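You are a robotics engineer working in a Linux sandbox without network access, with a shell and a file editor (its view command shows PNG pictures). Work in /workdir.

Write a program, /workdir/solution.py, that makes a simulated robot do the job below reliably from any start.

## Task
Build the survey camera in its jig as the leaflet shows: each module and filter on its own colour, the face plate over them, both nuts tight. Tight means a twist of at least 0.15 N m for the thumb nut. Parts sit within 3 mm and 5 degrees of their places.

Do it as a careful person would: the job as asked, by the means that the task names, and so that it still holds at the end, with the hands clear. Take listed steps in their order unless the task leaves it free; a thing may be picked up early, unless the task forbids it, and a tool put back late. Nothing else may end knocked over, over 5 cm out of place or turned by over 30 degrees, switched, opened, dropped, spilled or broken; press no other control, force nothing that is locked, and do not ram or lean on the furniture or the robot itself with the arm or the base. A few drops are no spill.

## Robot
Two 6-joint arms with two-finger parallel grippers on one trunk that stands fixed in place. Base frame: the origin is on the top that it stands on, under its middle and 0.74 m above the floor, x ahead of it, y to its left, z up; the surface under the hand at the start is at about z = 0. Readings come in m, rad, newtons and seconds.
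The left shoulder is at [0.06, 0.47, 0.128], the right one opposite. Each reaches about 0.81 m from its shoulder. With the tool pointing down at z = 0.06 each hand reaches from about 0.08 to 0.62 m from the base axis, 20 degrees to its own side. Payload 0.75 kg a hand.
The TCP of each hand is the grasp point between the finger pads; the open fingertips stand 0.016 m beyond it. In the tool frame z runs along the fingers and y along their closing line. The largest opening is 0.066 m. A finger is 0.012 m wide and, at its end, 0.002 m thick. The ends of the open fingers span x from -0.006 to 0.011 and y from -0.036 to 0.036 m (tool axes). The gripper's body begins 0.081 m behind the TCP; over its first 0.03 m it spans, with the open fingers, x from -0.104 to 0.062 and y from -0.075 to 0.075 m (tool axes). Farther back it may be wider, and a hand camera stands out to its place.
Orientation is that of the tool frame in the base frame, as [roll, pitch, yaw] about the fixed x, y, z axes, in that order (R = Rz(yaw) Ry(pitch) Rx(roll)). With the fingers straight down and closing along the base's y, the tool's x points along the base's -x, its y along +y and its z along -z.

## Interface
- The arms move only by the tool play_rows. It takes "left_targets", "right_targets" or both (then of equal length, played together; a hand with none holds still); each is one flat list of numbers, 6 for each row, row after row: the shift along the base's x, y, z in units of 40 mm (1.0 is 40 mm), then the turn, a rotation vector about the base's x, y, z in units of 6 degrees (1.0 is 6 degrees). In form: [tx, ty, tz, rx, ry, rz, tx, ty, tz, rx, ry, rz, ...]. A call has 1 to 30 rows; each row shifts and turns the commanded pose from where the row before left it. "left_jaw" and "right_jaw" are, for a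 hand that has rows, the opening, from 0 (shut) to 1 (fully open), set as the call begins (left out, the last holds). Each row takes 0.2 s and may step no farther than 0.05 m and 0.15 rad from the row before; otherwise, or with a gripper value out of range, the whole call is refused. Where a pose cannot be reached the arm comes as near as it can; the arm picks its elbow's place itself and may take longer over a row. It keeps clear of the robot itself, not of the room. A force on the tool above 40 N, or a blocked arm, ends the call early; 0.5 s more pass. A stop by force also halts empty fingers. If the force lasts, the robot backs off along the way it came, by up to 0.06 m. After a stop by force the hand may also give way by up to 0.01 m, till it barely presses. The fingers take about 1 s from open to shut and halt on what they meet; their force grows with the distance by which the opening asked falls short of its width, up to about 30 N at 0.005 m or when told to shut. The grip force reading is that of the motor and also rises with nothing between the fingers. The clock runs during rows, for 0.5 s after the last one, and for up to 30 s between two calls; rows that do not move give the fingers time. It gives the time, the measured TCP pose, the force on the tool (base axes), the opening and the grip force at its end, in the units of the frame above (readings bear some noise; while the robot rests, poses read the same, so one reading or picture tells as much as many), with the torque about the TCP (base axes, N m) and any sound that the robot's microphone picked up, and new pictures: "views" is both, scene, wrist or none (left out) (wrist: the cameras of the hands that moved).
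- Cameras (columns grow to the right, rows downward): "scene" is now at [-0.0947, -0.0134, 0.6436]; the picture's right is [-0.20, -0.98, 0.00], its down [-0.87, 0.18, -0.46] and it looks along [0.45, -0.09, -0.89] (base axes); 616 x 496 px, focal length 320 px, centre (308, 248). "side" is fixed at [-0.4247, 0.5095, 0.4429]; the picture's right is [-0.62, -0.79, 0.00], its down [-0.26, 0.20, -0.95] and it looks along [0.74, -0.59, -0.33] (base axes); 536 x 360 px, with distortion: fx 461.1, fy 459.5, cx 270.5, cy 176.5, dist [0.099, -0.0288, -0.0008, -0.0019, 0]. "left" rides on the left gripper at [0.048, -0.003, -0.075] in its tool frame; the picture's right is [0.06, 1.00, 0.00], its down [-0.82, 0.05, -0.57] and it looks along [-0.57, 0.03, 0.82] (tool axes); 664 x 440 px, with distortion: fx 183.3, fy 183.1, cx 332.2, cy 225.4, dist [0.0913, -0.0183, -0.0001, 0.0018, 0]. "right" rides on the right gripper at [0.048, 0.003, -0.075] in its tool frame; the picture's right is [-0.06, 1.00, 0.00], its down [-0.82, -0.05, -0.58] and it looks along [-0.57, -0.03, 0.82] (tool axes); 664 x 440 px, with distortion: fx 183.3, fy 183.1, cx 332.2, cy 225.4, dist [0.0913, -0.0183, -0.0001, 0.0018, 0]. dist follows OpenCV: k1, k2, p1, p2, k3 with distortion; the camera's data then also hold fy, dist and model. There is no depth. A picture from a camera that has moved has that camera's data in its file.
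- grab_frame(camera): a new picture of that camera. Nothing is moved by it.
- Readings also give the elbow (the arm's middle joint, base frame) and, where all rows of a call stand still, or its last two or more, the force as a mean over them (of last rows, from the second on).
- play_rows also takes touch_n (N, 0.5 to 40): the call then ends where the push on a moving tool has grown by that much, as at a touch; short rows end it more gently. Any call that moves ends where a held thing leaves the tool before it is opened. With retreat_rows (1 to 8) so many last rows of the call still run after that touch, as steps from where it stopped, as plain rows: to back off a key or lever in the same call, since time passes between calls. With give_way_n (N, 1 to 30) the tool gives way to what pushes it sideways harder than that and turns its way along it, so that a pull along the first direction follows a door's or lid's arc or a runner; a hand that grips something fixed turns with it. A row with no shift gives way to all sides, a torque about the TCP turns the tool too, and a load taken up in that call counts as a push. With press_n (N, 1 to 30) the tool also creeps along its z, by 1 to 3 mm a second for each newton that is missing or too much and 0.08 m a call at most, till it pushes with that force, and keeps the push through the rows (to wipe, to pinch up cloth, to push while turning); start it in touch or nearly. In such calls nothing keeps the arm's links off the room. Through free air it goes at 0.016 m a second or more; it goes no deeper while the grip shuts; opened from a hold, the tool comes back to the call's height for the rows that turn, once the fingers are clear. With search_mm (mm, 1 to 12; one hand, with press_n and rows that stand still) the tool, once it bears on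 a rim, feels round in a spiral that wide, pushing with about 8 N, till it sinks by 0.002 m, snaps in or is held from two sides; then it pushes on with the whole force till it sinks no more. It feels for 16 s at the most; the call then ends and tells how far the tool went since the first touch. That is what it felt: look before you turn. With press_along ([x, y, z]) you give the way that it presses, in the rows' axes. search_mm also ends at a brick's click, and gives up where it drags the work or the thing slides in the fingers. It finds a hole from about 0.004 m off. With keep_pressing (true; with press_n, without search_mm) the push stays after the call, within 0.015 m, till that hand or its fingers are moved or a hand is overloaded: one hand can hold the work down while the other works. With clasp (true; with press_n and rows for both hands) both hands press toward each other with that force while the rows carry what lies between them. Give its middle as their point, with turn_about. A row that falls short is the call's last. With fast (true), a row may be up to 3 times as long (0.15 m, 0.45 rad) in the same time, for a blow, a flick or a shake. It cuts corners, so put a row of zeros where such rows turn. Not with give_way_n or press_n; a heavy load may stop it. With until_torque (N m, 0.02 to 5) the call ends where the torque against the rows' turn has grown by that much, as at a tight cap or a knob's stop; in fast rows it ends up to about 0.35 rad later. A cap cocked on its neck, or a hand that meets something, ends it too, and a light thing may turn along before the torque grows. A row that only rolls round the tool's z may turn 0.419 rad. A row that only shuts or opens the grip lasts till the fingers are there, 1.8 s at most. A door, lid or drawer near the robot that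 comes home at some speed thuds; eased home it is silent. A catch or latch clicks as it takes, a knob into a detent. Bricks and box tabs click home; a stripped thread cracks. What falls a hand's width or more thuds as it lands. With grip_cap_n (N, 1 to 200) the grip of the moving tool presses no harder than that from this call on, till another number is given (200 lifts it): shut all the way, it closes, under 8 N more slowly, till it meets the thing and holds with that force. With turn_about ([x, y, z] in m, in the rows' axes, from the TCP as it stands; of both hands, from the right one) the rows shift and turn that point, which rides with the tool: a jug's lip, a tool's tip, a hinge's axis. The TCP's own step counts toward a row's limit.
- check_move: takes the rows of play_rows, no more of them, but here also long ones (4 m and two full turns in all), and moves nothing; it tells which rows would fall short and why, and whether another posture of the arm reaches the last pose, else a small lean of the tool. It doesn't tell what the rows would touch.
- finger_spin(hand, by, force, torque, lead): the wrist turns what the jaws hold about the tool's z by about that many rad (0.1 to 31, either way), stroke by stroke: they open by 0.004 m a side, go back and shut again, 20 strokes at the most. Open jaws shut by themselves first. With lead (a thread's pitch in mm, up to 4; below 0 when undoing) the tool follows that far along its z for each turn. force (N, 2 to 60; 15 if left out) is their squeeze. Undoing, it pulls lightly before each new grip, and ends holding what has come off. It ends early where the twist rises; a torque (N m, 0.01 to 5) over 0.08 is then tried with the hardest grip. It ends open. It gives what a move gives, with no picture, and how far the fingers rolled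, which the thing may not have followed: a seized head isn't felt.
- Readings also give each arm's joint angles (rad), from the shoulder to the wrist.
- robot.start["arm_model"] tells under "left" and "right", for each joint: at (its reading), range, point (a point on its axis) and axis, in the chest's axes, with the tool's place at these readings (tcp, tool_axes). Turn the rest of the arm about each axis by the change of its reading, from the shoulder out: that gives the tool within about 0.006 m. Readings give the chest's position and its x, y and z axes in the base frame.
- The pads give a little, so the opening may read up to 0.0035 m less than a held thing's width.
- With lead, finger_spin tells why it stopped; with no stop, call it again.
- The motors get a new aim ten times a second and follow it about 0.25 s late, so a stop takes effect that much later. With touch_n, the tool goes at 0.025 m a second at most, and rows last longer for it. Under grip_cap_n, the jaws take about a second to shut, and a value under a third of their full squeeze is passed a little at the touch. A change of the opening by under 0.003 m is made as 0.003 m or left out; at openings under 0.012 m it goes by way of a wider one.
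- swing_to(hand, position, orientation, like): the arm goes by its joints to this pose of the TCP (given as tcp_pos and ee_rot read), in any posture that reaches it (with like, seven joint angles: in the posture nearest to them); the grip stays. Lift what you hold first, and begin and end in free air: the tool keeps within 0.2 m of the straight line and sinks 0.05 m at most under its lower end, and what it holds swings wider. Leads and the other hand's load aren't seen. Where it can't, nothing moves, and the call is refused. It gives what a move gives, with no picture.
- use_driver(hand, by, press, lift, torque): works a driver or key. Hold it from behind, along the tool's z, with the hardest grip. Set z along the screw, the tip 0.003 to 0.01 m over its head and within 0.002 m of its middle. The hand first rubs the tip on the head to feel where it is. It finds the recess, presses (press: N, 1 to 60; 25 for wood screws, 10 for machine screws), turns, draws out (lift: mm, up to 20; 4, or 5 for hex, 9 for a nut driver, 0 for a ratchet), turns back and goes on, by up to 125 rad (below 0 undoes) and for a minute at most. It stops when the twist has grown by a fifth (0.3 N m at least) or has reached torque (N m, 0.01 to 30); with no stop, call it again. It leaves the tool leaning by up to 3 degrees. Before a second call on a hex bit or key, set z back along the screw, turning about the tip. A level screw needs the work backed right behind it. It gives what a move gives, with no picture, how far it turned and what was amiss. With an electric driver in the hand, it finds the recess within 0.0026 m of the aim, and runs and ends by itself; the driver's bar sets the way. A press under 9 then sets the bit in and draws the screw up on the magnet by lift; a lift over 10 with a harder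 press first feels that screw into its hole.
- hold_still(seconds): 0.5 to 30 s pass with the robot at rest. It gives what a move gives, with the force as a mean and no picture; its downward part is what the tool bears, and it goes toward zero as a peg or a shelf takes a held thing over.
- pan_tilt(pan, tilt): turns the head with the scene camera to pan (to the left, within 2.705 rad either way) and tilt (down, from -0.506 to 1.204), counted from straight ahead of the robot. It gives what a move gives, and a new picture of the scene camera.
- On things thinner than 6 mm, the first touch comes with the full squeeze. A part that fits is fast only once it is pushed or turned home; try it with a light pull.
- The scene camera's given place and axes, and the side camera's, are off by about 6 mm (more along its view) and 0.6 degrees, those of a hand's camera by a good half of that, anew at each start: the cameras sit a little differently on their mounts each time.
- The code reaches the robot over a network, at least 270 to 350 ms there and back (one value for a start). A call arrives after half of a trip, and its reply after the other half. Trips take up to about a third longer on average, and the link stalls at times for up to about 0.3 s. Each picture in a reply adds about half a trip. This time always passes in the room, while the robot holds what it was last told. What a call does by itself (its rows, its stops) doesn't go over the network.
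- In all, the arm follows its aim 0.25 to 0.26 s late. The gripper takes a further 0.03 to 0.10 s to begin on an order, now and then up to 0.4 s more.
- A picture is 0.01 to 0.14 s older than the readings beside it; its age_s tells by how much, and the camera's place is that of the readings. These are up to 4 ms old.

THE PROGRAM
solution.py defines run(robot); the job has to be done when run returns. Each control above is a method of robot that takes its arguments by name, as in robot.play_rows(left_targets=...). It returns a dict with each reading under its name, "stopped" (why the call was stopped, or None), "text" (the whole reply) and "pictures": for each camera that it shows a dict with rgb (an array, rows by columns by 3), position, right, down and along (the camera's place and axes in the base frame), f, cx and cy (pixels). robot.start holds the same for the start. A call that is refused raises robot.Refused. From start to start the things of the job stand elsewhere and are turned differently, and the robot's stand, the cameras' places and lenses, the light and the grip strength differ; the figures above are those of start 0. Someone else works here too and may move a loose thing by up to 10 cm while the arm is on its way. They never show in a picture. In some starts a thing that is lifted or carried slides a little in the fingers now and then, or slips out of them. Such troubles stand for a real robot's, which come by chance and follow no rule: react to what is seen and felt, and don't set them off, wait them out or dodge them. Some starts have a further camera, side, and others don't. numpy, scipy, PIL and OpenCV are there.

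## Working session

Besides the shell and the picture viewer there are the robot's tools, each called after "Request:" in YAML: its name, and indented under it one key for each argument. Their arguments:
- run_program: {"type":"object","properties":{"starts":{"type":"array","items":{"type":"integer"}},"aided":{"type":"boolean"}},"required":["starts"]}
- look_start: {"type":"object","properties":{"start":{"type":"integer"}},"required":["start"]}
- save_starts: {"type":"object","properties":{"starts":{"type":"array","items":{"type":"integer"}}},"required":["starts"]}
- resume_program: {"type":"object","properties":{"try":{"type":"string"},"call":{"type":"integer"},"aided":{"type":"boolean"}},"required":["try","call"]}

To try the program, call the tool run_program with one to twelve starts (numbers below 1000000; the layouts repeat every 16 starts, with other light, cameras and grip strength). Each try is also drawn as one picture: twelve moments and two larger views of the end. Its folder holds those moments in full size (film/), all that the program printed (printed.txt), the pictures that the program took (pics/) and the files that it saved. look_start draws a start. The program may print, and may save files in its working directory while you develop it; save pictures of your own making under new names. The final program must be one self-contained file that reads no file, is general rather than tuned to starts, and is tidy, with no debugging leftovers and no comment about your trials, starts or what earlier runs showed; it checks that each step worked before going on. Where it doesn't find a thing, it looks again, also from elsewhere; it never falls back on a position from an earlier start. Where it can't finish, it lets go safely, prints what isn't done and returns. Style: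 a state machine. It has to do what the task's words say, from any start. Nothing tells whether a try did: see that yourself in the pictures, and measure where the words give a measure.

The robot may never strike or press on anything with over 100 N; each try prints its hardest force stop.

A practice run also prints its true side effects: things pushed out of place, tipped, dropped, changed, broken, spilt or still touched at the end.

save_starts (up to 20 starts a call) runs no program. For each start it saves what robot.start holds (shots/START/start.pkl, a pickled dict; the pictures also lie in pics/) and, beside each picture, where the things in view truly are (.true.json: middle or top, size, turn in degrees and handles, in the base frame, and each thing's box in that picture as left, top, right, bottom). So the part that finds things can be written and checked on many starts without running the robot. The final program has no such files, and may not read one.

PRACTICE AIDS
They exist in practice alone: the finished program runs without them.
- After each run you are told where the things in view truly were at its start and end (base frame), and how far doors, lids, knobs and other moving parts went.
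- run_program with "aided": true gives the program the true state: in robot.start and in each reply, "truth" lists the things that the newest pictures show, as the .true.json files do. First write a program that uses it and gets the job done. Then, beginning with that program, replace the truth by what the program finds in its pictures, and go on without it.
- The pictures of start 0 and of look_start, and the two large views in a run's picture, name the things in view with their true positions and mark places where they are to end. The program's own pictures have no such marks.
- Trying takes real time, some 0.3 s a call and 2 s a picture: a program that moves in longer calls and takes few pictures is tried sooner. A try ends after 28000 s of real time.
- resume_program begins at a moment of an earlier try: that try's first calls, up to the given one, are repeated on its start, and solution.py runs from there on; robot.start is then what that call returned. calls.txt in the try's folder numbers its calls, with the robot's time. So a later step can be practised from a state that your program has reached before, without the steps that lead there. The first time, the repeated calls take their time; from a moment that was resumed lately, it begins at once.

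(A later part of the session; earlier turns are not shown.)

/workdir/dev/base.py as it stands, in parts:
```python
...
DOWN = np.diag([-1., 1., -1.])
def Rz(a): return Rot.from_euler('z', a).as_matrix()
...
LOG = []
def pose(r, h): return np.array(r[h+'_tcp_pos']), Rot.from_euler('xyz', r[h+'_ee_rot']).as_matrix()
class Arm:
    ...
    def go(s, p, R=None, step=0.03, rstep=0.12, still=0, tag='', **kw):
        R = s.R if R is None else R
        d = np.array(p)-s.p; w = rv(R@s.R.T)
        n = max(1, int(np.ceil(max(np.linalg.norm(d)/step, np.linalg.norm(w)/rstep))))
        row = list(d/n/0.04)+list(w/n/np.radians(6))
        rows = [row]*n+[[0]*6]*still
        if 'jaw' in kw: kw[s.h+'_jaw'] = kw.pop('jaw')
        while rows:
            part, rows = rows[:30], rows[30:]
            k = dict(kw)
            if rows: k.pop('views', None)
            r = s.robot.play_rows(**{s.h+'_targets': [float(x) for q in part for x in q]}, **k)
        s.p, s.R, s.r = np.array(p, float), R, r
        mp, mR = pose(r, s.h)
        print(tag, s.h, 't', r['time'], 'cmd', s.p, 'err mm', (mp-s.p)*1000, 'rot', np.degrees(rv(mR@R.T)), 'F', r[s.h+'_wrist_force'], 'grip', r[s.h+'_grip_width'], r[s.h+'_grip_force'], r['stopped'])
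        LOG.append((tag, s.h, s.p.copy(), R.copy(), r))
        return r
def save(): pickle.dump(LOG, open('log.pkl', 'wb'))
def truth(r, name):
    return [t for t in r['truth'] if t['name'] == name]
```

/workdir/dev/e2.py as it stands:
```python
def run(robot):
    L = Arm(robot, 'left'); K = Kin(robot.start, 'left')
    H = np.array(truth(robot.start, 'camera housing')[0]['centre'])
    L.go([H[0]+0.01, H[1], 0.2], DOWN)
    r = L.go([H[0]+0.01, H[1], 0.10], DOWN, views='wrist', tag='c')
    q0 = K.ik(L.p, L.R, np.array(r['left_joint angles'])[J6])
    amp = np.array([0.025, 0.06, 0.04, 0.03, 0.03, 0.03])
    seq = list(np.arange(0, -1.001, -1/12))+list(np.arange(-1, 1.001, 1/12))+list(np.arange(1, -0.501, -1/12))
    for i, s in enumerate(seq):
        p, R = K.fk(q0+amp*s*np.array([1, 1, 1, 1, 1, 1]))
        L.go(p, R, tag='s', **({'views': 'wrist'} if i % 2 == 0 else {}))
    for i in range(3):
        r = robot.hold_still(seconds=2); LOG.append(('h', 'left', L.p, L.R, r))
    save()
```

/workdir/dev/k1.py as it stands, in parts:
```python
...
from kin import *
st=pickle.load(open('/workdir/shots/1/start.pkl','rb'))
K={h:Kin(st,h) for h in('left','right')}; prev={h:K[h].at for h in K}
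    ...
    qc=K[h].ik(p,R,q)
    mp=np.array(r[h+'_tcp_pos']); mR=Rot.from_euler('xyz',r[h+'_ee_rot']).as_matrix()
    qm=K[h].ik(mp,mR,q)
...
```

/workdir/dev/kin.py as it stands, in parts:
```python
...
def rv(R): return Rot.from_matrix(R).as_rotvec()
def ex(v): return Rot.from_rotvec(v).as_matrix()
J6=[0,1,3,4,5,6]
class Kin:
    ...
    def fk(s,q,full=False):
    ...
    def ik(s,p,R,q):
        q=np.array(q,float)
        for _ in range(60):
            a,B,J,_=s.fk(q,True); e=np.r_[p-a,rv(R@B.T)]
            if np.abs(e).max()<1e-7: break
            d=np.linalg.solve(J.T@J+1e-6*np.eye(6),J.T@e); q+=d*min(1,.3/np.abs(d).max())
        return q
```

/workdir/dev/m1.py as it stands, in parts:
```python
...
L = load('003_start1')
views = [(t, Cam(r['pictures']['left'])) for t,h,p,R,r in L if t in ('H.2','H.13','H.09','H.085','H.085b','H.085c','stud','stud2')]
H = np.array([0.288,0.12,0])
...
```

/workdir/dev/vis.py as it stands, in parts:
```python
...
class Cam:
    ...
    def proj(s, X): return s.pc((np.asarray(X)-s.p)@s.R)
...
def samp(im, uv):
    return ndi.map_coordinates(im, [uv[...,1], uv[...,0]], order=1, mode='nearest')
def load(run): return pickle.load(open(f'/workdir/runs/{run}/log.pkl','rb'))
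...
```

Request:
run_program:
  starts: [1]
  aided: true

```text
start 1: the program ran to its end; ended at 77 s after 62 calls; force stops 0; side effects: none; picture: runs/004_start1/film.png
truly, at the start (base frame, m): blue camera module middle [0.282, 0.289, 0.02], turned -112.0 degrees; blue lens filter middle [0.182, -0.06, 0.009], turned -144.0 degrees; green camera module middle [0.436, 0.458, 0.02], turned 170.0 degrees; green lens filter middle [0.342, -0.006, 0.009], turned 97.0 degrees; red camera module middle [0.286, 0.539, 0.02], turned 32.0 degrees; red lens filter middle [0.387, 0.077, 0.009], turned 31.0 degrees; purple camera module middle [0.443, 0.302, 0.02], turned -71.0 degrees; purple lens filter middle [0.28, -0.009, 0.009], turned -164.0 degrees; face plate middle [0.186, -0.289, 0.013], turned -124.0 degrees; thumb nut middle [0.33, 0.357, 0.011], turned -5.0 degrees; thumb nut middle [0.075, 0.11, 0.011], turned 58.0 degrees; tablet computer middle [0.663, -0.4, 0.004], turned -86.0 degrees; camera housing middle [0.288, 0.12, 0.032], turned -90.0 degrees; power bank middle [0.663, -0.72, 0.008], turned -94.0 degrees
truly, at the end (base frame, m): blue camera module middle [0.282, 0.289, 0.02], turned -112.0 degrees; blue lens filter middle [0.182, -0.06, 0.009], turned -144.0 degrees; green camera module middle [0.436, 0.458, 0.02], turned 170.0 degrees; green lens filter middle [0.342, -0.006, 0.009], turned 97.0 degrees; red camera module middle [0.286, 0.539, 0.02], turned 32.0 degrees; red lens filter middle [0.387, 0.077, 0.009], turned 31.0 degrees; purple camera module middle [0.443, 0.302, 0.02], turned -71.0 degrees; purple lens filter middle [0.28, -0.009, 0.009], turned -164.0 degrees; face plate middle [0.186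, -0.289, 0.013], turned -124.0 degrees; thumb nut middle [0.33, 0.357, 0.011], turned -5.0 degrees; thumb nut middle [0.075, 0.11, 0.011], turned 58.0 degrees; camera housing middle [0.288, 0.12, 0.032], turned -90.0 degrees; leaflet middle [0.56, 0.027, 0.133], turned -82.0 degrees; tablet computer middle [0.663, -0.4, 0.004], turned -86.0 degrees; power bank middle [0.663, -0.72, 0.008], turned -94.0 degrees
 -0.8, 3.1] grip 0.066 0.1 None
s left t 50.3 cmd [0.2771 0.1272 0.0707] err mm [-3.2494  1.7156 -2.5749] rot [ 0.7764  0.1351 -0.2143] F [-2.5, 4.1, -0.1] grip 0.066 0.0 None
s left t 51.5 cmd [0.2793 0.1264 0.0735] err mm [-4.1704  2.0427 -5.1917] rot [ 1.0116  0.2832 -0.114 ] F [-0.2, -1.4, -0.3] grip 0.066 0.0 None
s left t 52.5 cmd [0.2814 0.1256 0.0763] err mm [-4.5843  3.1462 -7.9345] rot [ 1.4131  0.6082 -0.0283] F [-1.6, 1.2, -2.0] grip 0.066 0.0 None
s left t 53.7 cmd [0.2835 0.1248 0.0792] err mm [ -5.5906   3.7258 -10.1033] rot [ 1.872   0.7635 -0.0009] F [-3.1, 3.9, -3.7] grip 0.066 0.0 None
s left t 54.8 cmd [0.2856 0.124  0.0821] err mm [ -5.5892   3.7815 -11.998 ] rot [1.9839 1.0317 0.0451] F [-1.8, 1.0, -5.1] grip 0.066 0.0 None
s left t 56.0 cmd [0.2877 0.1233 0.085 ] err mm [ -5.7797   3.7129 -14.2184] rot [ 2.1563  0.9542 -0.1946] F [0.3, -1.9, -4.7] grip 0.066 0.1 None
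s left t 57.1 cmd [0.2898 0.1226 0.088 ] err mm [ -4.6618   4.6199 -15.4643] rot [ 2.4365  1.1129 -0.2159] F [0.6, -1.0, -5.3] grip 0.066 0.0 None
s left t 58.3 cmd [0.2918 0.1219 0.0909] err mm [ -5.0352   3.2023 -14.2356] rot [ 1.9705  0.8152 -0.0893] F [3.4, -4.0, -3.3] grip 0.066 0.0 None
s left t 59.4 cmd [0.2939 0.1212 0.0939] err mm [ -5.3996   3.9599 -15.232 ] rot [ 2.186   1.0961 -0.0017] F [1.4, -3.2, -5.1] grip 0.066 0.2 None
s left t 60.5 cmd [0.296  0.1206 0.097 ] err mm [ -5.8546   4.1925 -16.2536] rot [ 2.3435  1.0336 -0.0223] F [-0.5, 0.3, -7.5] grip 0.066 0.1 None
s left t 61.5 cmd [0.298 0.12  0.1  ] err mm [ -6.6   3.8 -17.5] rot [ 2.6119  1.2035 -0.0041] F [-0.1, -0.6, -6.5] grip 0.066 0.1 None
s left t 62.7 cmd [0.3    0.1194 0.1031] err mm [ -5.5354   3.6822 -16.6711] rot [2.3611 1.1488 0.0987] F [-0.9, -2.2, -6.5] grip 0.066 0.1 None
s left t 63.7 cmd [0.3021 0.1189 0.1062] err mm [ -5.7605   3.0388 -17.0668] rot [2.394  1.211  0.1712] F [-0.2, 1.1, -7.3] grip 0.066 0.0 None
s left t 65.0 cmd [0.3041 0.1183 0.1093] err mm [ -5.675    2.9698 -17.2868] rot [2.4244 1.2179 0.205 ] F [-1.1, -0.4, -6.2] grip 0.066 0.0 None
s left t 66.0 cmd [0.3061 0.1178 0.1124] err mm [ -5.4786   3.5749 -17.631 ] rot [ 2.5128  1.2778 -0.0726] F [-0.4, 0.1, -5.8] grip 0.066 0.0 None
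s left t 67.2 cmd [0.3081 0.1173 0.1156] err mm [ -4.671    3.5541 -16.7991] rot [ 2.2495  1.1208 -0.0044] F [1.9, -3.1, -5.7] grip 0.066 0.0 None
s left t 68.2 cmd [0.3101 0.1169 0.1188] err mm [ -4.7518   3.2071 -17.7911] rot [2.3761 1.3079 0.0632] F [-1.4, -1.4, -6.9] grip 0.066 0.0 None
```

```bash
cd /workdir/dev; cat >> vis.py <<'EOF'
import copy
def moved(c,x):
    d=copy.copy(c); d.R=ex(x[3:])@c.R; d.p=c.p+x[:3]; return d
def hmodel(H,a=.0396,b=.0312,z=.030):
    P=[];N=[]
    t=np.linspace(-.38,.38,12)
    for sx in(-1,1):
        for sy in(-1,1):
            c=np.array([sx*.025,sy*.025,z])
            for n in ([1,0,0],[-1,0,0],[0,1,0],[0,-1,0]):
                n=np.array(n,float); tt=np.cross([0,0,1],n)
                for w,sg in((a,1),(b,-1)):
                    for q in t: P.append(c+n*w/2+tt*q*b); N.append(n*sg)
    return np.array(P)+[H[0],H[1],0],np.array(N)
def hedges(cam,P,N,rng):
    im=cam.rgb.astype(float); F=im.max(2)-im.min(2)
    u=cam.proj(P); T=np.cross([0,0,1],N); t=cam.proj(P+T*1e-4)-u; n=np.stack([t[:,1],-t[:,0]],1); n/=np.linalg.norm(n,axis=1)[:,None]
    n*=np.sign(np.sum(n*(cam.proj(P+N*1e-4)-u),1))[:,None]
    s=np.arange(-rng-1,rng+1.01,.25)
    pr=samp(F,u[:,None]+n[:,None]*s[None,:,None])
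    g=-ndi.gaussian_filter1d(pr,3,order=1,axis=1)*4
    i=g[:,4:-4].argmax(1)+4; k=np.arange(len(i))
    a,b,c=g[k,i-1],g[k,i],g[k,i+1]; d=s[i]+.25*np.clip(.5*(a-c)/(a-2*b+c-1e-9),-1,1)
    ok=(b>10)&(u[:,0]>3)&(u[:,0]<660)&(u[:,1]>3)&(u[:,1]<436)&(samp(im.max(2),u+n*3)>60)&(samp(im.max(2),u-n*3)>60)
    return u+n*d[:,None],n,ok
def htrack(c,H,x0=None):
    P,N=hmodel(H)
    if x0 is None:
        im=c.rgb.astype(float); F=cv2.GaussianBlur(im.max(2)-im.min(2),(0,0),1); best=None
        for dz in (-.006,0,.006):
          for dx in np.arange(-.02,.0201,.002):
            for dy in np.arange(-.02,.0201,.002):
                d=moved(c,np.array([dx,dy,dz,0,0,0])); sc=np.mean(samp(F,d.proj(P-N*.002))-samp(F,d.proj(P+N*.002)))
                if best is None or sc>best[0]: best=(sc,dx,dy,dz)
        x0=np.r_[best[1:],0,0,0]
    x=x0
    for rng in (4,3,2,1.5,1.5):
        q,n,ok=hedges(moved(c,x),P,N,rng)
        o=least_squares(lambda v:np.sum((moved(c,v).proj(P)-q)*n,1)[ok],x,loss='cauchy',f_scale=.3,x_scale=1e-3); x=o.x
    return moved(c,x),x,np.median(np.abs(o.fun)),ok.sum()
EOF
cat > k2.py <<'EOF'
from vis import *
from kin import *
st=pickle.load(open('/workdir/shots/1/start.pkl','rb'))
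K=Kin(st,'left'); h='left'; QC=[];QM=[];D=[];x=None;idx=[]
for i,(t,h,p,R,r) in enumerate(load('004_start1')[1:]):
    q=np.array(r[h+'_joint angles'])[J6]
    qc=K.ik(p,R,q)
    mp=np.array(r[h+'_tcp_pos']); mR=Rot.from_euler('xyz',r[h+'_ee_rot']).as_matrix()
    qm=K.ik(mp,mR,q); QC.append(qc);QM.append(q)
    if 'left' in r.get('pictures',{}):
        c=Cam(r['pictures']['left']); d,x,m,n=htrack(c,[.288,.12],x)
        tp=d.p+ex(x[3:])@(mp-c.p); D.append(np.r_[(tp-mp)*1000,np.degrees(x[3:])]); idx.append(i)
QC=np.array(QC);QM=np.array(QM);D=np.array(D)
print((QC-QM)[-5:]*1000)
try:
    import matplotlib; print('mpl')
except Exception as e: print(e)
np.savez('k2.npz',QC=QC,QM=QM,D=D,idx=idx)
for i in range(len(QC)): print(i,np.round((QM[i]-QC[0])*1000).astype(int),np.round((QC[i]-QM[i])*1000).astype(int), np.round(D[idx.index(i)],2) if i in idx else '')
EOF
python3 k2.py
```

```text
[[ -6.8925 -26.4498 -19.4518   7.0929   2.8624  -9.0498]
 [ -7.9758 -29.4498 -17.7851   6.5929   0.3624  -9.5498]
 [ -7.9758 -27.4498 -13.7851   6.5929   0.3624  -9.5498]
 [ -5.9758 -26.4498 -11.7851   6.5929   0.3624  -9.5498]
 [ -5.9759 -24.4498 -10.7847   6.5929   0.362   -9.5499]]
No module named 'matplotlib'
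0 [  9 -10   3  -8   1   7] [-9 10 -3  8 -1 -7] [2.46 3.76 5.45 1.21 0.57 2.17]
1 [ 9 -8  6 -8 -2  7] [-9  8 -6  8  2 -7] [2.56 3.83 5.13 1.24 0.58 2.17]
2 [  7  -8   6 -10  -2   7] [-10   3  -9   7   0  -9] 
3 [  5  -8   6 -15  -8   4] [-10  -2 -12  10   3  -9] [2.24 3.39 5.15 1.34 0.45 2.15]
4 [  3  -8   6 -15  -8   4] [-10  -7 -16   7   1 -11] 
5 [  2  -8   6 -18 -11   2] [-11 -12 -19   8   1 -12] [2.44 3.52 4.95 1.39 0.73 2.18]
6 [  0  -8   5 -18 -13   0] [-11 -17 -21   5   1 -12] 
7 [ -2 -10  -6 -25 -13   0] [-11 -20 -14  10  -2 -15] [1.9  3.51 4.83 1.32 0.43 2.21]
8 [ -7 -10  -9 -24 -15  -5] [ -8 -25 -14   6  -2 -12] 
9 [ -9 -13  -9 -25 -18  -7] [ -8 -27 -17   5  -2 -13] [1.72 3.62 4.71 1.12 0.37 2.19]
10 [ -9 -18 -11 -27 -18 -14] [-10 -27 -19   4  -4  -8] 
11 [-11 -20 -20 -31 -20 -14] [-10 -30 -13   6  -5 -11] [1.52 3.56 4.89 1.19 0.44 2.21]
12 [-12 -24 -23 -36 -21 -14] [-11 -31 -13   8  -6 -13] 
13 [-16 -29 -27 -36 -27 -17] [ -9 -31 -13   6  -3 -13] [1.67 4.24 4.84 0.93 0.59 2.2 ]
14 [-16 -31 -27 -38 -27 -17] [ -9 -29 -13   8  -3 -13] 
15 [-16 -31 -29 -38 -27 -17] [ -7 -24  -7  10   0 -10] [1.47 3.9  4.95 0.94 0.27 2.19]
16 [-16 -32 -25 -34 -30 -17] [ -5 -18  -8   9   5  -8] 
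17 [-14 -32 -22 -34 -27 -16] [ -5 -13  -8  11   5  -6] [1.35 4.15 4.67 0.94 0.49 2.2 ]
18 [-12 -32 -22 -31 -27 -14] [-5 -8 -4 11  7 -6] 
19 [-12 -32 -20 -27 -20 -14] [-3 -3 -3  9  3 -3] [1.71 4.07 4.95 1.06 0.5  2.18]
20 [-12 -32 -15 -24 -20 -14] [-1  2 -5  9  5 -1] 
21 [ -9 -32 -13 -24 -18 -12] [-2  7 -3 11  6  0] [1.86 4.2  4.76 1.07 0.49 2.17]
22 [ -7 -32  -6 -18 -16  -3] [-2 12 -7  8  6 -7] 
23 [ -4 -25  -6 -17  -9  -3] [-3 10 -4  9  2 -4] [2.08 3.61 4.99 1.2  0.41 2.16]
24 [  0 -24  -1 -15 -11   2] [-5 14 -5 10  6 -7] 
25 [  0 -18   1 -13  -8   2] [-3 13 -4 10  6 -4] [2.13 3.62 4.82 1.27 0.47 2.18]
26 [  2 -15   5 -11  -6   2] [-2 15 -5 11  6 -2] 
27 [  5  -6   6 -10  -4  12] [-3 11 -2 12  7 -9] [2.35 4.01 5.15 1.3  0.64 2.19]
28 [ 7 -1  6 -8  3 12] [-3 11  1 13  2 -7] 
29 [ 9  2 10 -4  5 12] [-3 13  0 11  3 -4] [2.35 3.88 5.23 1.26 0.46 2.15]
30 [10  9 13 -3  6 14] [-2 11  1 13  4 -4] 
31 [14 13 19 -1 10 16] [-4 12 -2 13  3 -3] [2.63 3.48 5.25 1.31 0.41 2.15]
32 [16 20 20  4 13 25] [ -4  10   0  11   2 -10] 
33 [16 22 27  9 13 25] [-2 13 -3  8  5 -7] [2.75 3.56 5.19 1.35 0.55 2.14]
34 [17 29 31 13 15 25] [-1 11 -4  7  5 -5] 
35 [21 36 34 15 20 26] [-3  9 -4  7  3 -3] [2.81 3.3  5.47 1.41 0.48 2.1 ]
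36 [26 39 36 15 22 33] [-6 11 -2 10  3 -8] 
37 [26 44 38 18 26 33] [-4 11 -1  9  2 -5] [2.87 3.48 5.54 1.37 0.47 2.12]
38 [26 50 40 20 29 33] [-1 10  0 10  1 -3] 
39 [28 51 40 20 29 33] [-3  9  0 10  1 -3] [2.77 3.29 5.33 1.35 0.39 2.09]
40 [28 51 40 18 29 33] [-6  4 -3  9 -1 -5] 
41 [28 51 40 18 29 33] [-8 -1 -6  7 -4 -8] [2.83 3.29 5.29 1.33 0.45 2.1 ]
42 [28 51 40 16 24 33] [-10  -6 -10   6  -1 -10] 
43 [23 51 40 16 22 30] [ -7 -11 -13   4  -2 -10] [2.99 3.35 5.26 1.36 0.46 2.1 ]
44 [23 51 38 11 22 28] [ -9 -16 -14   6  -4 -10] 
45 [21 50 34 11 20 28] [ -9 -20 -14   4  -5 -13] [2.82 3.26 5.39 1.24 0.49 2.11]
46 [19 50 33  6 13 23] [ -9 -25 -16   6   0 -10] 
47 [16 48 29  1 13 18] [ -8 -28 -15   9  -3  -8] [2.5  3.35 4.92 1.39 0.55 2.16]
48 [14 39 26  1  5 18] [ -8 -24 -16   6   3 -10] 
49 [12 36 24 -1  5 14] [ -8 -26 -17   6   0  -9] [2.41 3.31 4.98 1.46 0.48 2.16]
50 [12 30 22 -6  3 14] [-10 -25 -18   8   0 -11] 
51 [ 12  29  19 -10   1  14] [-12 -29 -19  10  -1 -14] [2.42 3.54 5.14 1.24 0.44 2.16]
52 [ 7 22 15 -8 -4 11] [-10 -27 -18   5   2 -13] 
53 [  5  20   8 -11  -4  11] [-10 -30 -14   6  -1 -16] [2.37 3.35 5.15 1.34 0.55 2.18]
54 [  3  15   6 -15  -6   9] [-10 -30 -16   7  -1 -16] 
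55 [  0   9   3 -17  -6   0] [ -9 -29 -16   7  -4 -10] [1.94 3.62 4.8  1.29 0.54 2.19]
56 [ -4   1   3 -20 -15  -3] [ -7 -26 -19   7   3  -9] 
57 [ -5  -1  -2 -22 -15  -5] [ -8 -29 -18   7   0 -10] [2.47 3.75 4.95 1.11 0.66 2.17]
58 [ -5  -3  -6 -22 -15  -5] [ -8 -27 -14   7   0 -10] 
59 [ -7  -4  -8 -22 -15  -5] [ -6 -26 -12   7   0 -10] 
60 [ -7  -6  -9 -22 -15  -5] [ -6 -24 -11   7   0 -10] 
```

```bash
cd /workdir/dev; cat > k3.py <<'EOF'
from vis import *
from kin import *
st=pickle.load(open('/workdir/shots/1/start.pkl','rb'))
for run,hh in (('004_start1','left'),('003_start1','left'),('003_start1','right')):
    K=Kin(st,hh); E=[];T=[];Q=[]
    for i,(t,h,p,R,r) in enumerate(load(run)):
        if h!=hh: continue
        q=np.array(r[h+'_joint angles'])[J6]
        qc=K.ik(p,R,q); _,_,J,_=K.fk(q,True)
        E.append(qc-q); Q.append(q); T.append(-J.T@np.r_[r[h+'_wrist_force'],r[h+'_torque']])
    E=np.array(E)*1000;T=np.array(T)
    print(run,hh)
    for j in range(6):
        a,b=np.polyfit(T[:,j],E[:,j],1); print(j,'mrad/Nm %.1f bias %.1f res %.1f'%(a,b,np.std(E[:,j]-a*T[:,j]-b)),'corr %.2f'%np.corrcoef(T[:,j],E[:,j])[0,1],'tau range',np.percentile(T[:,j],[5,95]))
    if run[:3]=='003':
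        for e,t,q in zip(E,T,Q): print(np.round(q,1),np.round(e).astype(int),np.round(t,2))
EOF
python3 k3.py
```

```text
004_start1 left
0 mrad/Nm 4.5 bias -6.6 res 2.8 corr 0.44 tau range [-0.5812  0.4058]
1 mrad/Nm 8.7 bias -5.1 res 5.4 corr 0.95 tau range [-2.8089  1.9819]
2 mrad/Nm 3.0 bias -9.4 res 4.3 corr 0.75 tau range [-2.2881  2.2867]
3 mrad/Nm 6.4 bias 8.1 res 1.9 corr 0.54 tau range [-0.2989  0.2852]
4 mrad/Nm 3.2 bias 0.6 res 2.7 corr 0.60 tau range [-0.8967  1.0938]
5 mrad/Nm 66.1 bias -8.2 res 2.5 corr 0.74 tau range [-0.0659  0.069 ]
003_start1 left
0 mrad/Nm 10.6 bias -4.0 res 4.1 corr 0.41 tau range [-0.2901  0.2494]
1 mrad/Nm 6.4 bias -1.8 res 15.3 corr 0.49 tau range [-2.1831  1.7845]
2 mrad/Nm 3.3 bias -10.1 res 4.9 corr 0.88 tau range [-3.9673  3.8034]
3 mrad/Nm 0.3 bias 3.3 res 7.7 corr 0.00 tau range [-0.1992  0.1212]
4 mrad/Nm -2.2 bias -1.0 res 7.0 corr -0.42 tau range [-2.3811  2.3441]
5 mrad/Nm 47.7 bias -2.3 res 8.2 corr 0.24 tau range [-0.0492  0.0657]
[ 1.   0.2  1.4 -0.   1.5  1. ] [ -7   6 -16   6  -5  -6] [ 0.34 -1.3  -3.91  0.1  -2.45  0.05]
[ 1.   0.2  1.6 -0.   1.3  1. ] [-9 12 -6 10  5 -8] [-0.25  2.04  1.79 -0.14  0.14  0.05]
[ 1.   0.3  1.7 -0.   1.2  1. ] [-9 14 -4 10  1 -8] [-0.06  1.7   1.57 -0.09  0.16  0.  ]
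[ 0.9  0.3  1.6 -0.   1.2  0.9] [-12  16 -31  10  15 -14] [-0.19 -0.92 -4.13 -0.17 -2.36 -0.04]
[ 1.1  0.2  1.8 -0.   1.2  1.1] [ -2 -29   3  10  -1  -5] [ 0.22  0.26  3.79  0.04  2.29 -0.02]
[ 1.2  0.2  1.9 -0.   1.   1.2] [ -4 -18  -7  13  -2  -9] [ 0.08 -0.17  3.74 -0.02  2.36 -0.02]
[ 1.1  0.2  1.8 -0.   1.2  1.1] [-13 -16 -23  13   7 -16] [-0.41 -2.44 -2.06 -0.19 -0.1  -0.01]
[ 0.9  0.1  1.9  0.   1.1 -0.7] [ -1 -22   0 -11  -5   4] [-0.21 -0.17  3.08 -0.23  2.34 -0.06]
[ 0.8  0.1  2.1  0.   1.  -0.8] [  1 -21   9 -11 -17  10] [-0.01 -0.15  3.57 -0.01  2.22 -0.  ]
[ 0.8  0.   2.   0.   1.1 -0.8] [  5 -20  -9 -11  -8  11] [ 0.03 -2.1  -1.73 -0.05  0.22 -0.05]
[ 0.7 -0.1  2.2 -0.   1.1  0.3] [ -5 -13   2   2  -5   1] [-0.11  0.18  3.85 -0.16  2.17 -0.02]
[ 0.7 -0.   2.3 -0.   0.9  0.3] [ -5  27  -1   3 -13  -6] [-0.1   1.42  1.65 -0.09  0.13  0.02]
[ 0.7 -0.1  2.2 -0.   1.1  0.3] [ -5 -11 -15   3   3  -8] [ 0.06 -1.64 -1.52 -0.04  0.21 -0.04]
[ 0.4 -0.1  2.2 -0.   1.1  0.4] [ -5  10 -18   2  -3   8] [ 0.   -1.13 -3.24  0.17 -1.17  0.09]
[ 0.4 -0.   2.3 -0.   0.9  0.4] [-2 21 -3  2 -7  6] [-0.03  1.31  1.39  0.07  0.08  0.05]
[ 0.4 -0.2  2.1 -0.   1.3  0.4] [ -2 -16 -19   2   6   7] [-0.09 -1.77 -1.23  0.05  0.53  0.06]
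003_start1 right
0 mrad/Nm -1.6 bias 0.2 res 5.3 corr -0.05 tau range [-0.3836  0.0588]
1 mrad/Nm 7.2 bias 6.2 res 11.0 corr 0.67 tau range [-2.0999  1.5141]
2 mrad/Nm 3.5 bias -5.0 res 5.7 corr 0.82 tau range [-3.4418  2.6506]
3 mrad/Nm 8.1 bias -1.7 res 6.3 corr 0.11 tau range [-0.181   0.0478]
4 mrad/Nm 0.0 bias -1.7 res 9.8 corr 0.01 tau range [-1.8916  1.374 ]
5 mrad/Nm 14.8 bias 1.9 res 7.5 corr 0.05 tau range [-0.0458  0.0174]
[ 1.3  0.2  1.4 -0.   1.5  0.1] [  0  13 -22   3  10 -10] [-0.2  -1.14 -4.02 -0.2  -2.29 -0.05]
[ 1.3  0.3  1.6 -0.   1.2  0.1] [-2 16 -5  2 -1 -3] [-0.42  1.51  1.62 -0.13  0.25  0.02]
[1.3 0.4 1.7 0.  1.1 0.1] [-4 10  1  0 -1 -1] [0.07 1.51 1.28 0.07 0.06 0.01]
[ 1.3  0.3  1.6 -0.   1.3  0.1] [ -2 -23 -19   2  12  -1] [-0.32 -2.53 -1.9  -0.11  0.03 -0.03]
[ 1.  -0.4  2.3  0.   1.2 -0. ] [-5 -7  8 -2  1  0] [-0.09  0.59  3.21 -0.04  1.96  0.01]
[ 1.  -0.3  2.5  0.   0.9 -0. ] [  0  27   0  -3 -11   5] [-0.25  1.05  1.55 -0.15  0.03  0.01]
[ 0.9 -0.3  2.5  0.   0.9 -1.6] [ 14  13  -1 -18 -20  16] [-0.15 -0.24 -2.36 -0.15 -1.15 -0.04]
[ 1.  -0.4  2.3  0.   1.3 -0. ] [  0  -4 -11  -3  -3   8] [ 0.04 -1.29 -1.83  0.    0.29  0.  ]
```

```bash
cd /workdir; sed -i "s/^        print(tag, s.h, 't'/        say(tag, s.h, 't'/" dev/base.py; cat >> dev/base.py <<'EOF'
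def say(*a): print(*a, file=open('say.txt', 'a'))
def Rx(a): return Rot.from_euler('x', a).as_matrix()
def Ry(a): return Rot.from_euler('y', a).as_matrix()
EOF
cat > dev/e3.py <<'EOF'
def run(robot):
    A = {h: Arm(robot, h) for h in ('left', 'right')}
    H = np.array(truth(robot.start, 'camera housing')[0]['centre'])
    home = {'left': [0.3, 0.47, 0.25], 'right': [0.3, -0.47, 0.25]}
    def swing(h, p, R, tag=''):
        a = A[h]
        r = robot.swing_to(hand=h, position=[float(x) for x in p], orientation=[float(x) for x in Rot.from_matrix(R).as_euler('xyz')])
        a.p, a.R = np.array(p, float), R
        say('swing', r['time'], pose(r, h)[0]-a.p, np.degrees(rv(pose(r, h)[1]@R.T)))
        LOG.append(('swing', h, a.p.copy(), R.copy(), r))
    for h in A:
        A[h].go(home[h], DOWN); swing(h, home[h], DOWN)
    r = robot.pan_tilt(pan=0.0, tilt=1.1); LOG.append(('scene', None, None, None, r))
    for h, s in (('left', 1), ('right', -1)):
        a = A[h]; K = Kin(robot.start, h); sh = np.array([0.06, 0.47*s])
        for dx, dy, z, yaw, tilt in [(0, 0.2, 0.2, 0, 0), (0, 0.02, 0.11, 0, 0), (0, 0.03, 0.11, -90, 0), (-0.02, 0.03, 0.11, -160, 0), (0, 0.03, 0.11, -90, 25), (0, 0.03, 0.11, -45, 0), (0, 0.02, 0.12, 60, 0), (-0.08, 0.03, 0.10, 0, 0),
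                                     (-0.12, 0.15, 0.14, -30, 0), (0.06, 0.2, 0.14, -90, 0), (-0.05, 0.22, 0.17, -70, 0), (0.02, 0.02, 0.2, 0, 0)]:
            p = np.array([H[0]+dx, H[1]+s*dy, z]); d = p[:2]-sh; n = np.linalg.norm(d)
            if n > 0.53: p[:2] = sh+d*0.53/n
            a.go(p, Rz(np.radians(yaw*s))@Ry(-np.radians(tilt))@DOWN, views='wrist', tag='v', still=1)
        a.go([H[0]-0.02, s*0.3, 0.2], DOWN)
        for j in (1, 0.7, 0.5, 0.25, 0, 1):
            a.go(a.p, jaw=j, still=6, views='wrist', tag='jaw')
        a.go(home[h], DOWN)
    save()
EOF
cat dev/base.py dev/kin.py dev/e3.py > solution.py
```

```text
(no output)
```

Request:
run_program:
  starts: [0,4,7]
  aided: true

```text
start 0: the program ran to its end; ended at 130 s after 45 calls; force stops 0; side effects: none; picture: runs/005_start0/film.png
truly, at the start (base frame, m): blue camera module middle [0.323, 0.183, 0.02], turned -180.0 degrees; blue lens filter middle [0.164, -0.367, 0.009], turned 87.0 degrees; green camera module middle [0.38, 0.078, 0.02], turned 115.0 degrees; green lens filter middle [0.39, -0.016, 0.009], turned 14.0 degrees; red camera module middle [0.4, 0.196, 0.02], turned -83.0 degrees; red lens filter middle [0.222, -0.235, 0.009], turned -7.0 degrees; purple camera module middle [0.3, 0.337, 0.02], turned 11.0 degrees; purple lens filter middle [0.394, -0.322, 0.009], turned 44.0 degrees; face plate middle [0.329, -0.47, 0.013], turned 75.0 degrees; thumb nut middle [0.134, 0.025, 0.011], turned -76.0 degrees; thumb nut middle [0.236, 0.261, 0.011], turned -54.0 degrees; camera housing middle [0.288, -0.08, 0.032], turned -90.0 degrees; leaflet middle [0.567, -0.019, 0.133], turned -88.0 degrees
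truly, at the end (base frame, m): blue camera module middle [0.323, 0.183, 0.02], turned -180.0 degrees; blue lens filter middle [0.164, -0.367, 0.009], turned 87.0 degrees; green camera module middle [0.38, 0.078, 0.02], turned 115.0 degrees; green lens filter middle [0.39, -0.016, 0.009], turned 14.0 degrees; red camera module middle [0.4, 0.196, 0.02], turned -83.0 degrees; red lens filter middle [0.222, -0.235, 0.009], turned -7.0 degrees; purple camera module middle [0.3, 0.337, 0.02], turned 11.0 degrees; purple lens filter middle [0.394, -0.322, 0.009], turned 44.0 degrees; face plate middle [0.329, -0.47, 0.013], turned 75.0 degrees; thumb nut middle [0.134, 0.025, 0.011], turned -76.0 degrees; thumb nut middle [0.236, 0.261, 0.011], turned -54.0 degrees; torch middle [0.663, 0.44, 0.022], turned -94.0 degrees; camera housing middle [0.288, -0.08, 0.032], turned -90.0 degrees

start 4: the program ran to its end; ended at 132 s after 45 calls; force stops 0; side effects: none; picture: runs/005_start4/film.png
truly, at the start (base frame, m): blue camera module middle [0.136, 0.086, 0.02], turned -6.0 degrees; blue lens filter middle [0.402, -0.002, 0.009], turned 34.0 degrees; green camera module middle [0.237, 0.265, 0.02], turned -104.0 degrees; green lens filter middle [0.458, -0.156, 0.009], turned 167.0 degrees; red camera module middle [0.321, 0.255, 0.02], turned 106.0 degrees; red lens filter middle [0.441, 0.071, 0.009], turned -166.0 degrees; purple camera module middle [0.233, 0.421, 0.02], turned -101.0 degrees; purple lens filter middle [0.311, -0.143, 0.009], turned 89.0 degrees; face plate middle [0.253, -0.362, 0.013], turned 11.0 degrees; thumb nut middle [0.284, 0.202, 0.011], turned 61.0 degrees; thumb nut middle [0.158, 0.188, 0.011], turned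 167.0 degrees; camera housing middle [0.288, 0.02, 0.032], turned -90.0 degrees; leaflet middle [0.626, -0.002, 0.133], turned -84.0 degrees; torch middle [0.663, 0.54, 0.022], turned -94.0 degrees
truly, at the end (base frame, m): blue camera module middle [0.136, 0.086, 0.02], turned -6.0 degrees; blue lens filter middle [0.402, -0.002, 0.009], turned 34.0 degrees; green camera module middle [0.237, 0.265, 0.02], turned -104.0 degrees; green lens filter middle [0.458, -0.156, 0.009], turned 167.0 degrees; red camera module middle [0.321, 0.255, 0.02], turned 106.0 degrees; red lens filter middle [0.441, 0.071, 0.009], turned -166.0 degrees; purple camera module middle [0.233, 0.421, 0.02], turned -101.0 degrees; purple lens filter middle [0.311, -0.143, 0.009], turned 89.0 degrees; face plate middle [0.253, -0.362, 0.013], turned 11.0 degrees; thumb nut middle [0.284, 0.202, 0.011], turned 61.0 degrees; thumb nut middle [0.158, 0.188, 0.011], turned 167.0 degrees; torch middle [0.663, 0.54, 0.022], turned -94.0 degrees; tablet computer middle [0.663, -0.5, 0.004], turned -86.0 degrees

start 7: the program ran to its end; ended at 129 s after 45 calls; force stops 0; side effects: none; picture: runs/005_start7/film.png
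truly, at the start (base frame, m): blue camera module middle [0.382, 0.364, 0.02], turned 126.0 degrees; blue lens filter middle [0.286, -0.304, 0.009], turned 17.0 degrees; green camera module middle [0.38, 0.058, 0.02], turned 2.0 degrees; green lens filter middle [0.263, -0.102, 0.009], turned 28.0 degrees; red camera module middle [0.418, 0.199, 0.02], turned -20.0 degrees; red lens filter middle [0.352, 0.16, 0.009], turned 158.0 degrees; purple camera module middle [0.276, 0.168, 0.02], turned -119.0 degrees; purple lens filter middle [0.322, -0.204, 0.009], turned 146.0 degrees; face plate middle [0.045, -0.153, 0.013], turned -152.0 degrees; thumb nut middle [0.196, 0.296, 0.011], turned 160.0 degrees; thumb nut middle [0.095, 0.248, 0.011], turned -97.0 degrees; camera housing middle [0.238, 0.02, 0.032], turned -90.0 degrees; leaflet middle [0.573, -0.04, 0.133], turned -84.0 degrees; torch middle [0.613, 0.54, 0.022], turned -94.0 degrees
truly, at the end (base frame, m): blue camera module middle [0.382, 0.364, 0.02], turned 126.0 degrees; blue lens filter middle [0.286, -0.304, 0.009], turned 17.0 degrees; green camera module middle [0.38, 0.058, 0.02], turned 2.0 degrees; green lens filter middle [0.263, -0.102, 0.009], turned 28.0 degrees; red camera module middle [0.418, 0.199, 0.02], turned -20.0 degrees; red lens filter middle [0.352, 0.16, 0.009], turned 158.0 degrees; purple camera module middle [0.276, 0.168, 0.02], turned -119.0 degrees; purple lens filter middle [0.322, -0.204, 0.009], turned 146.0 degrees; face plate middle [0.045, -0.153, 0.013], turned -152.0 degrees; thumb nut middle [0.196, 0.296, 0.011], turned 160.0 degrees; thumb nut middle [0.095, 0.248, 0.011], turned -97.0 degrees; torch middle [0.613, 0.54, 0.022], turned -94.0 degrees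; tablet computer middle [0.613, -0.5, 0.004], turned -86.0 degrees
```

```bash
cd /workdir/dev; grep swing ../runs/005_start0/say.txt; cat > k4.py <<'EOF'
from vis import *
from kin import *
import sys
out={}
for s,H in ((0,[.288,-.08]),(4,[.288,.02]),(7,[.238,.02])):
    for t,h,p,R,r in load(f'005_start{s}'):
        if t!='v': continue
        c=Cam(r['pictures'][h]); P,N=hmodel(H)
        im=c.rgb.astype(float); F=cv2.GaussianBlur(im.max(2)-im.min(2),(0,0),1); best=None
        prev=out.get((s,h)); base=np.zeros(6) if not prev else prev[-1][2]
        for yaw in (np.radians([-4,0,4]) if not prev else [0]):
         for dz in (-.008,0,.008):
          g=np.arange(-.03,.0301,.0015) if not prev else np.arange(-.015,.0151,.0015)
          d=moved(c,base+[0,0,dz,0,0,yaw])
          sh=np.stack(np.meshgrid(g,g,[0]),-1).reshape(-1,1,3)
          sc=np.mean(samp(F,d.proj((P-N*.002)[::4]-sh))-samp(F,d.proj((P+N*.002)[::4]-sh)),1); i=sc.argmax()
          if best is None or sc[i]>best[0]: best=(sc[i],base+np.r_[sh[i,0,:2],dz,0,0,yaw])
        d,x,m,n=htrack(c,H,best[1])
        q=np.array(r[h+'_joint angles'])[J6]
        print(s,h[0],np.round(q,1),np.round(x[:3]*1000,1),np.round(np.degrees(x[3:]),2),'%.2f'%m,n)
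        e=hedges(d,P,N,1.5)
        if n>150: out.setdefault((s,h),[]).append((r,c,x,P,e))
pickle.dump(out,open('k4.pkl','wb'))
EOF
python3 k4.py
```

```text
swing 3.3 [ 0.0005  0.0003 -0.002 ] [-0.2065  0.802   0.0927]
swing 8.3 [ 0.0011 -0.0004 -0.0019] [ 0.2638  0.8019 -0.0931]
0 l [1.  0.2 1.4 0.  1.5 1. ] [ 2.  -0.  -5.2] [ 2.04 -2.33 -1.74] 0.13 376
0 l [1.2 0.7 1.  0.  1.5 1.2] [ 1.1  0.2 -8.3] [ 1.64 -2.6  -1.79] 0.11 271
0 l [ 1.2  0.7  1.   0.   1.5 -0.4] [ 2.7 -5.6 -5.7] [ 1.23 -2.43 -1.66] 0.11 329
0 l [ 1.2  0.7  1.   0.   1.5 -1.6] [-1.8 -8.5 -4.5] [ 1.62 -2.29 -1.85] 0.08 304
0 l [ 1.1  0.4  1.5  0.3  0.9 -0.6] [ 2.9 -6.  -5.9] [ 1.17 -2.64 -2.45] 0.14 337
0 l [1.2 0.7 1.  0.  1.5 0.4] [ 3.4 -2.3 -6.8] [ 1.59 -2.57 -1.77] 0.11 288
0 l [1.2 0.7 1.  0.  1.5 2.2] [-4.   0.1 -8.5] [ 1.75 -2.62 -1.71] 0.11 305
0 l [1.3 0.7 1.  0.  1.5 1.3] [ -0.3  -0.3 -10. ] [ 1.63 -3.26 -1.57] 0.12 295
0 l [1.3 0.3 1.6 0.  1.3 0.8] [-1.1 -2.9 -4.1] [ 2.07 -3.05 -1.31] 0.35 362
0 l [ 0.9  0.3  1.4 -0.   1.4 -0.7] [ 0.3 -4.9 -1.4] [ 1.86 -3.02 -1.72] 0.41 298
0 l [ 1.1  0.1  1.7 -0.   1.4 -0.2] [-5.  -7.7 -4.5] [ 2.36 -4.63 -1.48] 0.47 289
0 l [1.1 0.7 0.6 0.  1.8 1.1] [ 0.8 -1.1 -7.9] [ 1.61 -2.45 -0.96] 0.10 384
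0 r [ 0.7 -0.2  1.9  0.   1.5  0.7] [-1.4 -3.8  3.4] [ 0.25  0.84 -0.74] 0.11 375
0 r [1.  0.3 1.6 0.  1.3 1. ] [-0.9 -5.   3.3] [-0.08  0.67 -0.91] 0.10 360
0 r [ 1.   0.3  1.6  0.   1.3 -0.6] [ 2.8 -4.2  2.3] [ 0.39  1.05 -0.9 ] 0.10 368
0 r [ 1.   0.3  1.6  0.   1.3 -1.7] [ 2.7 -1.5  1. ] [ 0.35  1.48 -0.93] 0.09 332
0 r [ 0.9  0.1  1.9  0.4  0.8 -0.9] [ 2.5 -3.9  1.5] [ 0.59  1.1  -0.95] 0.09 382
0 r [1.  0.3 1.6 0.  1.3 0.2] [ 1.1 -5.3  3. ] [ 0.21  0.8  -0.93] 0.09 342
0 r [1.  0.3 1.6 0.  1.3 2.1] [-1.4 -2.4  3.1] [-0.44  1.21 -0.89] 0.09 384
0 r [1.2 0.2 1.8 0.  1.2 1.2] [-0.1 -4.7  3. ] [-0.36  0.8  -1.  ] 0.13 319
0 r [ 1.1 -0.2  2.2  0.   1.2  0.6] [-0.1 -2.5  9.4] [-1.47  1.02 -0.76] 0.38 351
0 r [ 0.6 -0.   1.9  0.   1.3 -1. ] [3.3 2.2 2.9] [ 0.07  1.09 -0.51] 0.47 370
0 r [ 0.8 -0.3  2.1 -0.   1.4 -0.5] [ 3.5 -3.2 -4.8] [ 1.57  0.78 -0.22] 0.38 359
0 r [1.  0.3 1.3 0.  1.6 1. ] [-0.4 -4.5  3.6] [-0.21  0.94 -0.61] 0.09 384
4 l [ 0.8 -0.1  1.8  0.   1.5  0.8] [7.3 3.2 7.8] [-0.66  2.02  1.29] 0.10 371
4 l [1.1 0.5 1.3 0.  1.4 1.1] [9.  5.2 7.7] [-0.18  1.78  1.43] 0.11 355
4 l [ 1.1  0.5  1.3 -0.   1.4 -0.5] [3.4 1.1 6. ] [-0.71  2.4   1.63] 0.11 363
4 l [ 1.1  0.5  1.4 -0.   1.3 -1.7] [0.5 5.1 3.9] [-0.25  3.24  1.63] 0.10 295
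4 l [ 1.   0.3  1.7  0.3  0.8 -0.8] [2.8 1.7 7.3] [-1.08  2.58  1.61] 0.12 378
4 l [1.1 0.5 1.3 0.  1.3 0.3] [6.9 1.5 7.2] [-0.54  1.9   1.54] 0.08 352
4 l [1.1 0.5 1.3 0.  1.4 2.1] [7.4 8.9 6.9] [0.53 1.99 1.35] 0.12 373
4 l [1.2 0.4 1.5 0.  1.3 1.2] [10.   4.   7.8] [0.46 1.85 1.79] 0.14 274
4 l [ 1.2 -0.1  2.   0.   1.2  0.7] [7.8 0.8 7.8] [0.14 2.23 2.05] 0.39 343
4 l [ 0.7  0.1  1.7  0.   1.3 -0.9] [-3.   1.3  1.1] [-2.41  1.79  2.17] 0.33 304
4 l [ 0.9 -0.2  2.   0.   1.4 -0.3] [ 4.1  0.8 -1.8] [-2.18  2.31  1.39] 0.45 342
4 l [1.  0.5 0.9 0.  1.7 1. ] [8.6 6.2 8. ] [-0.43  1.74  0.78] 0.10 384
4 r [0.9 0.  1.6 0.  1.5 0.9] [-5.6 -0.4  6.7] [ 2.2   2.1  -2.74] 0.16 380
4 r [1.1 0.6 1.1 0.  1.5 1.1] [-4.3 -1.3  7.3] [ 1.78  2.38 -2.8 ] 0.08 363
4 r [ 1.1  0.6  1.1 -0.   1.5 -0.5] [-3.  -5.3  3.6] [ 2.    2.81 -2.93] 0.11 359
4 r [ 1.1  0.6  1.2 -0.   1.4 -1.6] [ 0.3 -5.2  2. ] [ 1.8   3.11 -2.97] 0.10 347
4 r [ 1.   0.4  1.6  0.3  0.9 -0.7] [-2.5 -3.8  3.6] [ 2.13  3.05 -3.24] 0.11 384
4 r [1.1 0.6 1.1 0.  1.4 0.3] [-4.4 -3.7  5.5] [ 2.03  2.64 -2.88] 0.09 361
4 r [1.1 0.6 1.  0.  1.5 2.2] [-1.2  0.3  7.1] [ 1.39  2.62 -2.7 ] 0.09 384
4 r [1.3 0.5 1.3 0.  1.3 1.3] [-3.6 -0.3  7.7] [ 1.44  2.63 -3.23] 0.15 321
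4 r [1.3 0.1 1.8 0.  1.3 0.7] [-5.9  1.1 11.3] [ 0.37  2.8  -3.17] 0.46 343
4 r [ 0.8  0.2  1.6 -0.   1.3 -0.8] [-3.9 -2.8  0.4] [ 2.56  2.03 -2.91] 0.51 382
4 r [ 1.  -0.1  1.9  0.   1.4 -0.2] [-5.5  4.4  5.1] [ 1.21  2.29 -3.05] 0.60 358
4 r [1.1 0.7 0.6 0.  1.8 1.1] [-4.9 -3.7  6.9] [ 1.82  2.22 -1.7 ] 0.16 384
7 l [ 1.  -0.2  1.9  0.   1.5  1. ] [ 6.3 -2.3  2.9] [1.41 2.19 5.25] 0.09 377
7 l [1.2 0.4 1.4 0.  1.3 1.2] [ 9.3 -0.2  0.4] [2.09 1.53 5.53] 0.13 350
7 l [ 1.2  0.4  1.4  0.   1.3 -0.4] [0.6 4.6 1.5] [1.95 1.33 5.61] 0.10 350
7 l [ 1.2  0.4  1.5  0.   1.3 -1.6] [ 3.6 12.5 -1. ] [1.76 1.59 5.57] 0.11 296
7 l [ 1.1  0.2  1.8  0.3  0.8 -0.7] [0.3 5.9 0.8] [1.49 3.37 5.25] 0.11 377
7 l [1.2 0.4 1.5 0.  1.3 0.4] [3.8 0.5 1.7] [1.94 1.47 5.61] 0.09 324
7 l [ 1.2  0.4  1.4 -0.   1.4  2.2] [14.   4.4 -1.4] [2.1  1.83 5.49] 0.10 362
7 l [1.3 0.3 1.6 0.  1.2 1.3] [10.5  0.3 -0.9] [2.45 1.17 5.74] 0.11 199
7 l [ 1.4 -0.1  2.   0.   1.3  0.9] [ 7.6  0.8 -0.8] [2.05 1.44 5.44] 0.30 231
7 l [ 0.8 -0.   1.9  0.   1.3 -0.8] [-7.   2.9  8.1] [1.4  0.51 5.66] 0.33 351
7 l [ 1.1 -0.3  2.1  0.   1.4 -0.2] [-4.2 -4.1  1. ] [2.09 0.92 5.64] 0.47 359
7 l [1.1 0.4 1.1 0.  1.6 1.1] [ 7.5 -0.7  0.8] [1.78 1.56 4.94] 0.09 384
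7 r [ 1.  -0.1  1.8  0.   1.5  1. ] [-3.9  7.4 -3.8] [ 1.94 -3.47  1.52] 0.12 378
7 r [1.2 0.5 1.2 0.  1.4 1.2] [-6.7  7.8 -4.3] [ 2.66 -3.18  1.65] 0.10 365
7 r [ 1.2  0.6  1.2 -0.   1.4 -0.4] [-7.5  9.1 -3.9] [ 2.45 -2.23  1.76] 0.08 342
7 r [ 1.2  0.5  1.3 -0.   1.4 -1.5] [-9.3  8.1 -0.8] [ 2.1  -2.12  1.77] 0.08 300
7 r [ 1.1  0.3  1.7  0.3  0.8 -0.6] [-6.9  9.5 -1.1] [ 2.11 -2.94  1.48] 0.11 380
7 r [ 1.2  0.5  1.2 -0.   1.4  0.4] [-6.5  8.8 -4.7] [ 2.67 -2.64  1.68] 0.11 358
7 r [ 1.2  0.5  1.2 -0.   1.4  2.2] [-7.2  7.  -1.5] [ 2.04 -3.34  1.57] 0.08 355
7 r [1.4 0.5 1.4 0.  1.3 1.4] [-7.7  7.7 -4.5] [ 2.92 -2.78  1.89] 0.15 343
7 r [1.4 0.  1.9 0.  1.3 0.9] [-11.2  13.   -3. ] [ 2.33 -2.76  0.99] 0.38 354
7 r [ 0.9  0.1  1.8 -0.   1.3 -0.7] [-8.4  6.7 -3.6] [ 1.86 -3.67  1.55] 0.30 363
7 r [ 1.1 -0.1  2.   0.   1.4 -0.1] [-2.6 14.4 -0.5] [ 1.26 -2.08  1.78] 0.52 331
7 r [1.2 0.6 0.8 0.  1.7 1.2] [-6.2  8.3 -4. ] [ 2.58 -3.15  1.02] 0.11 384
```

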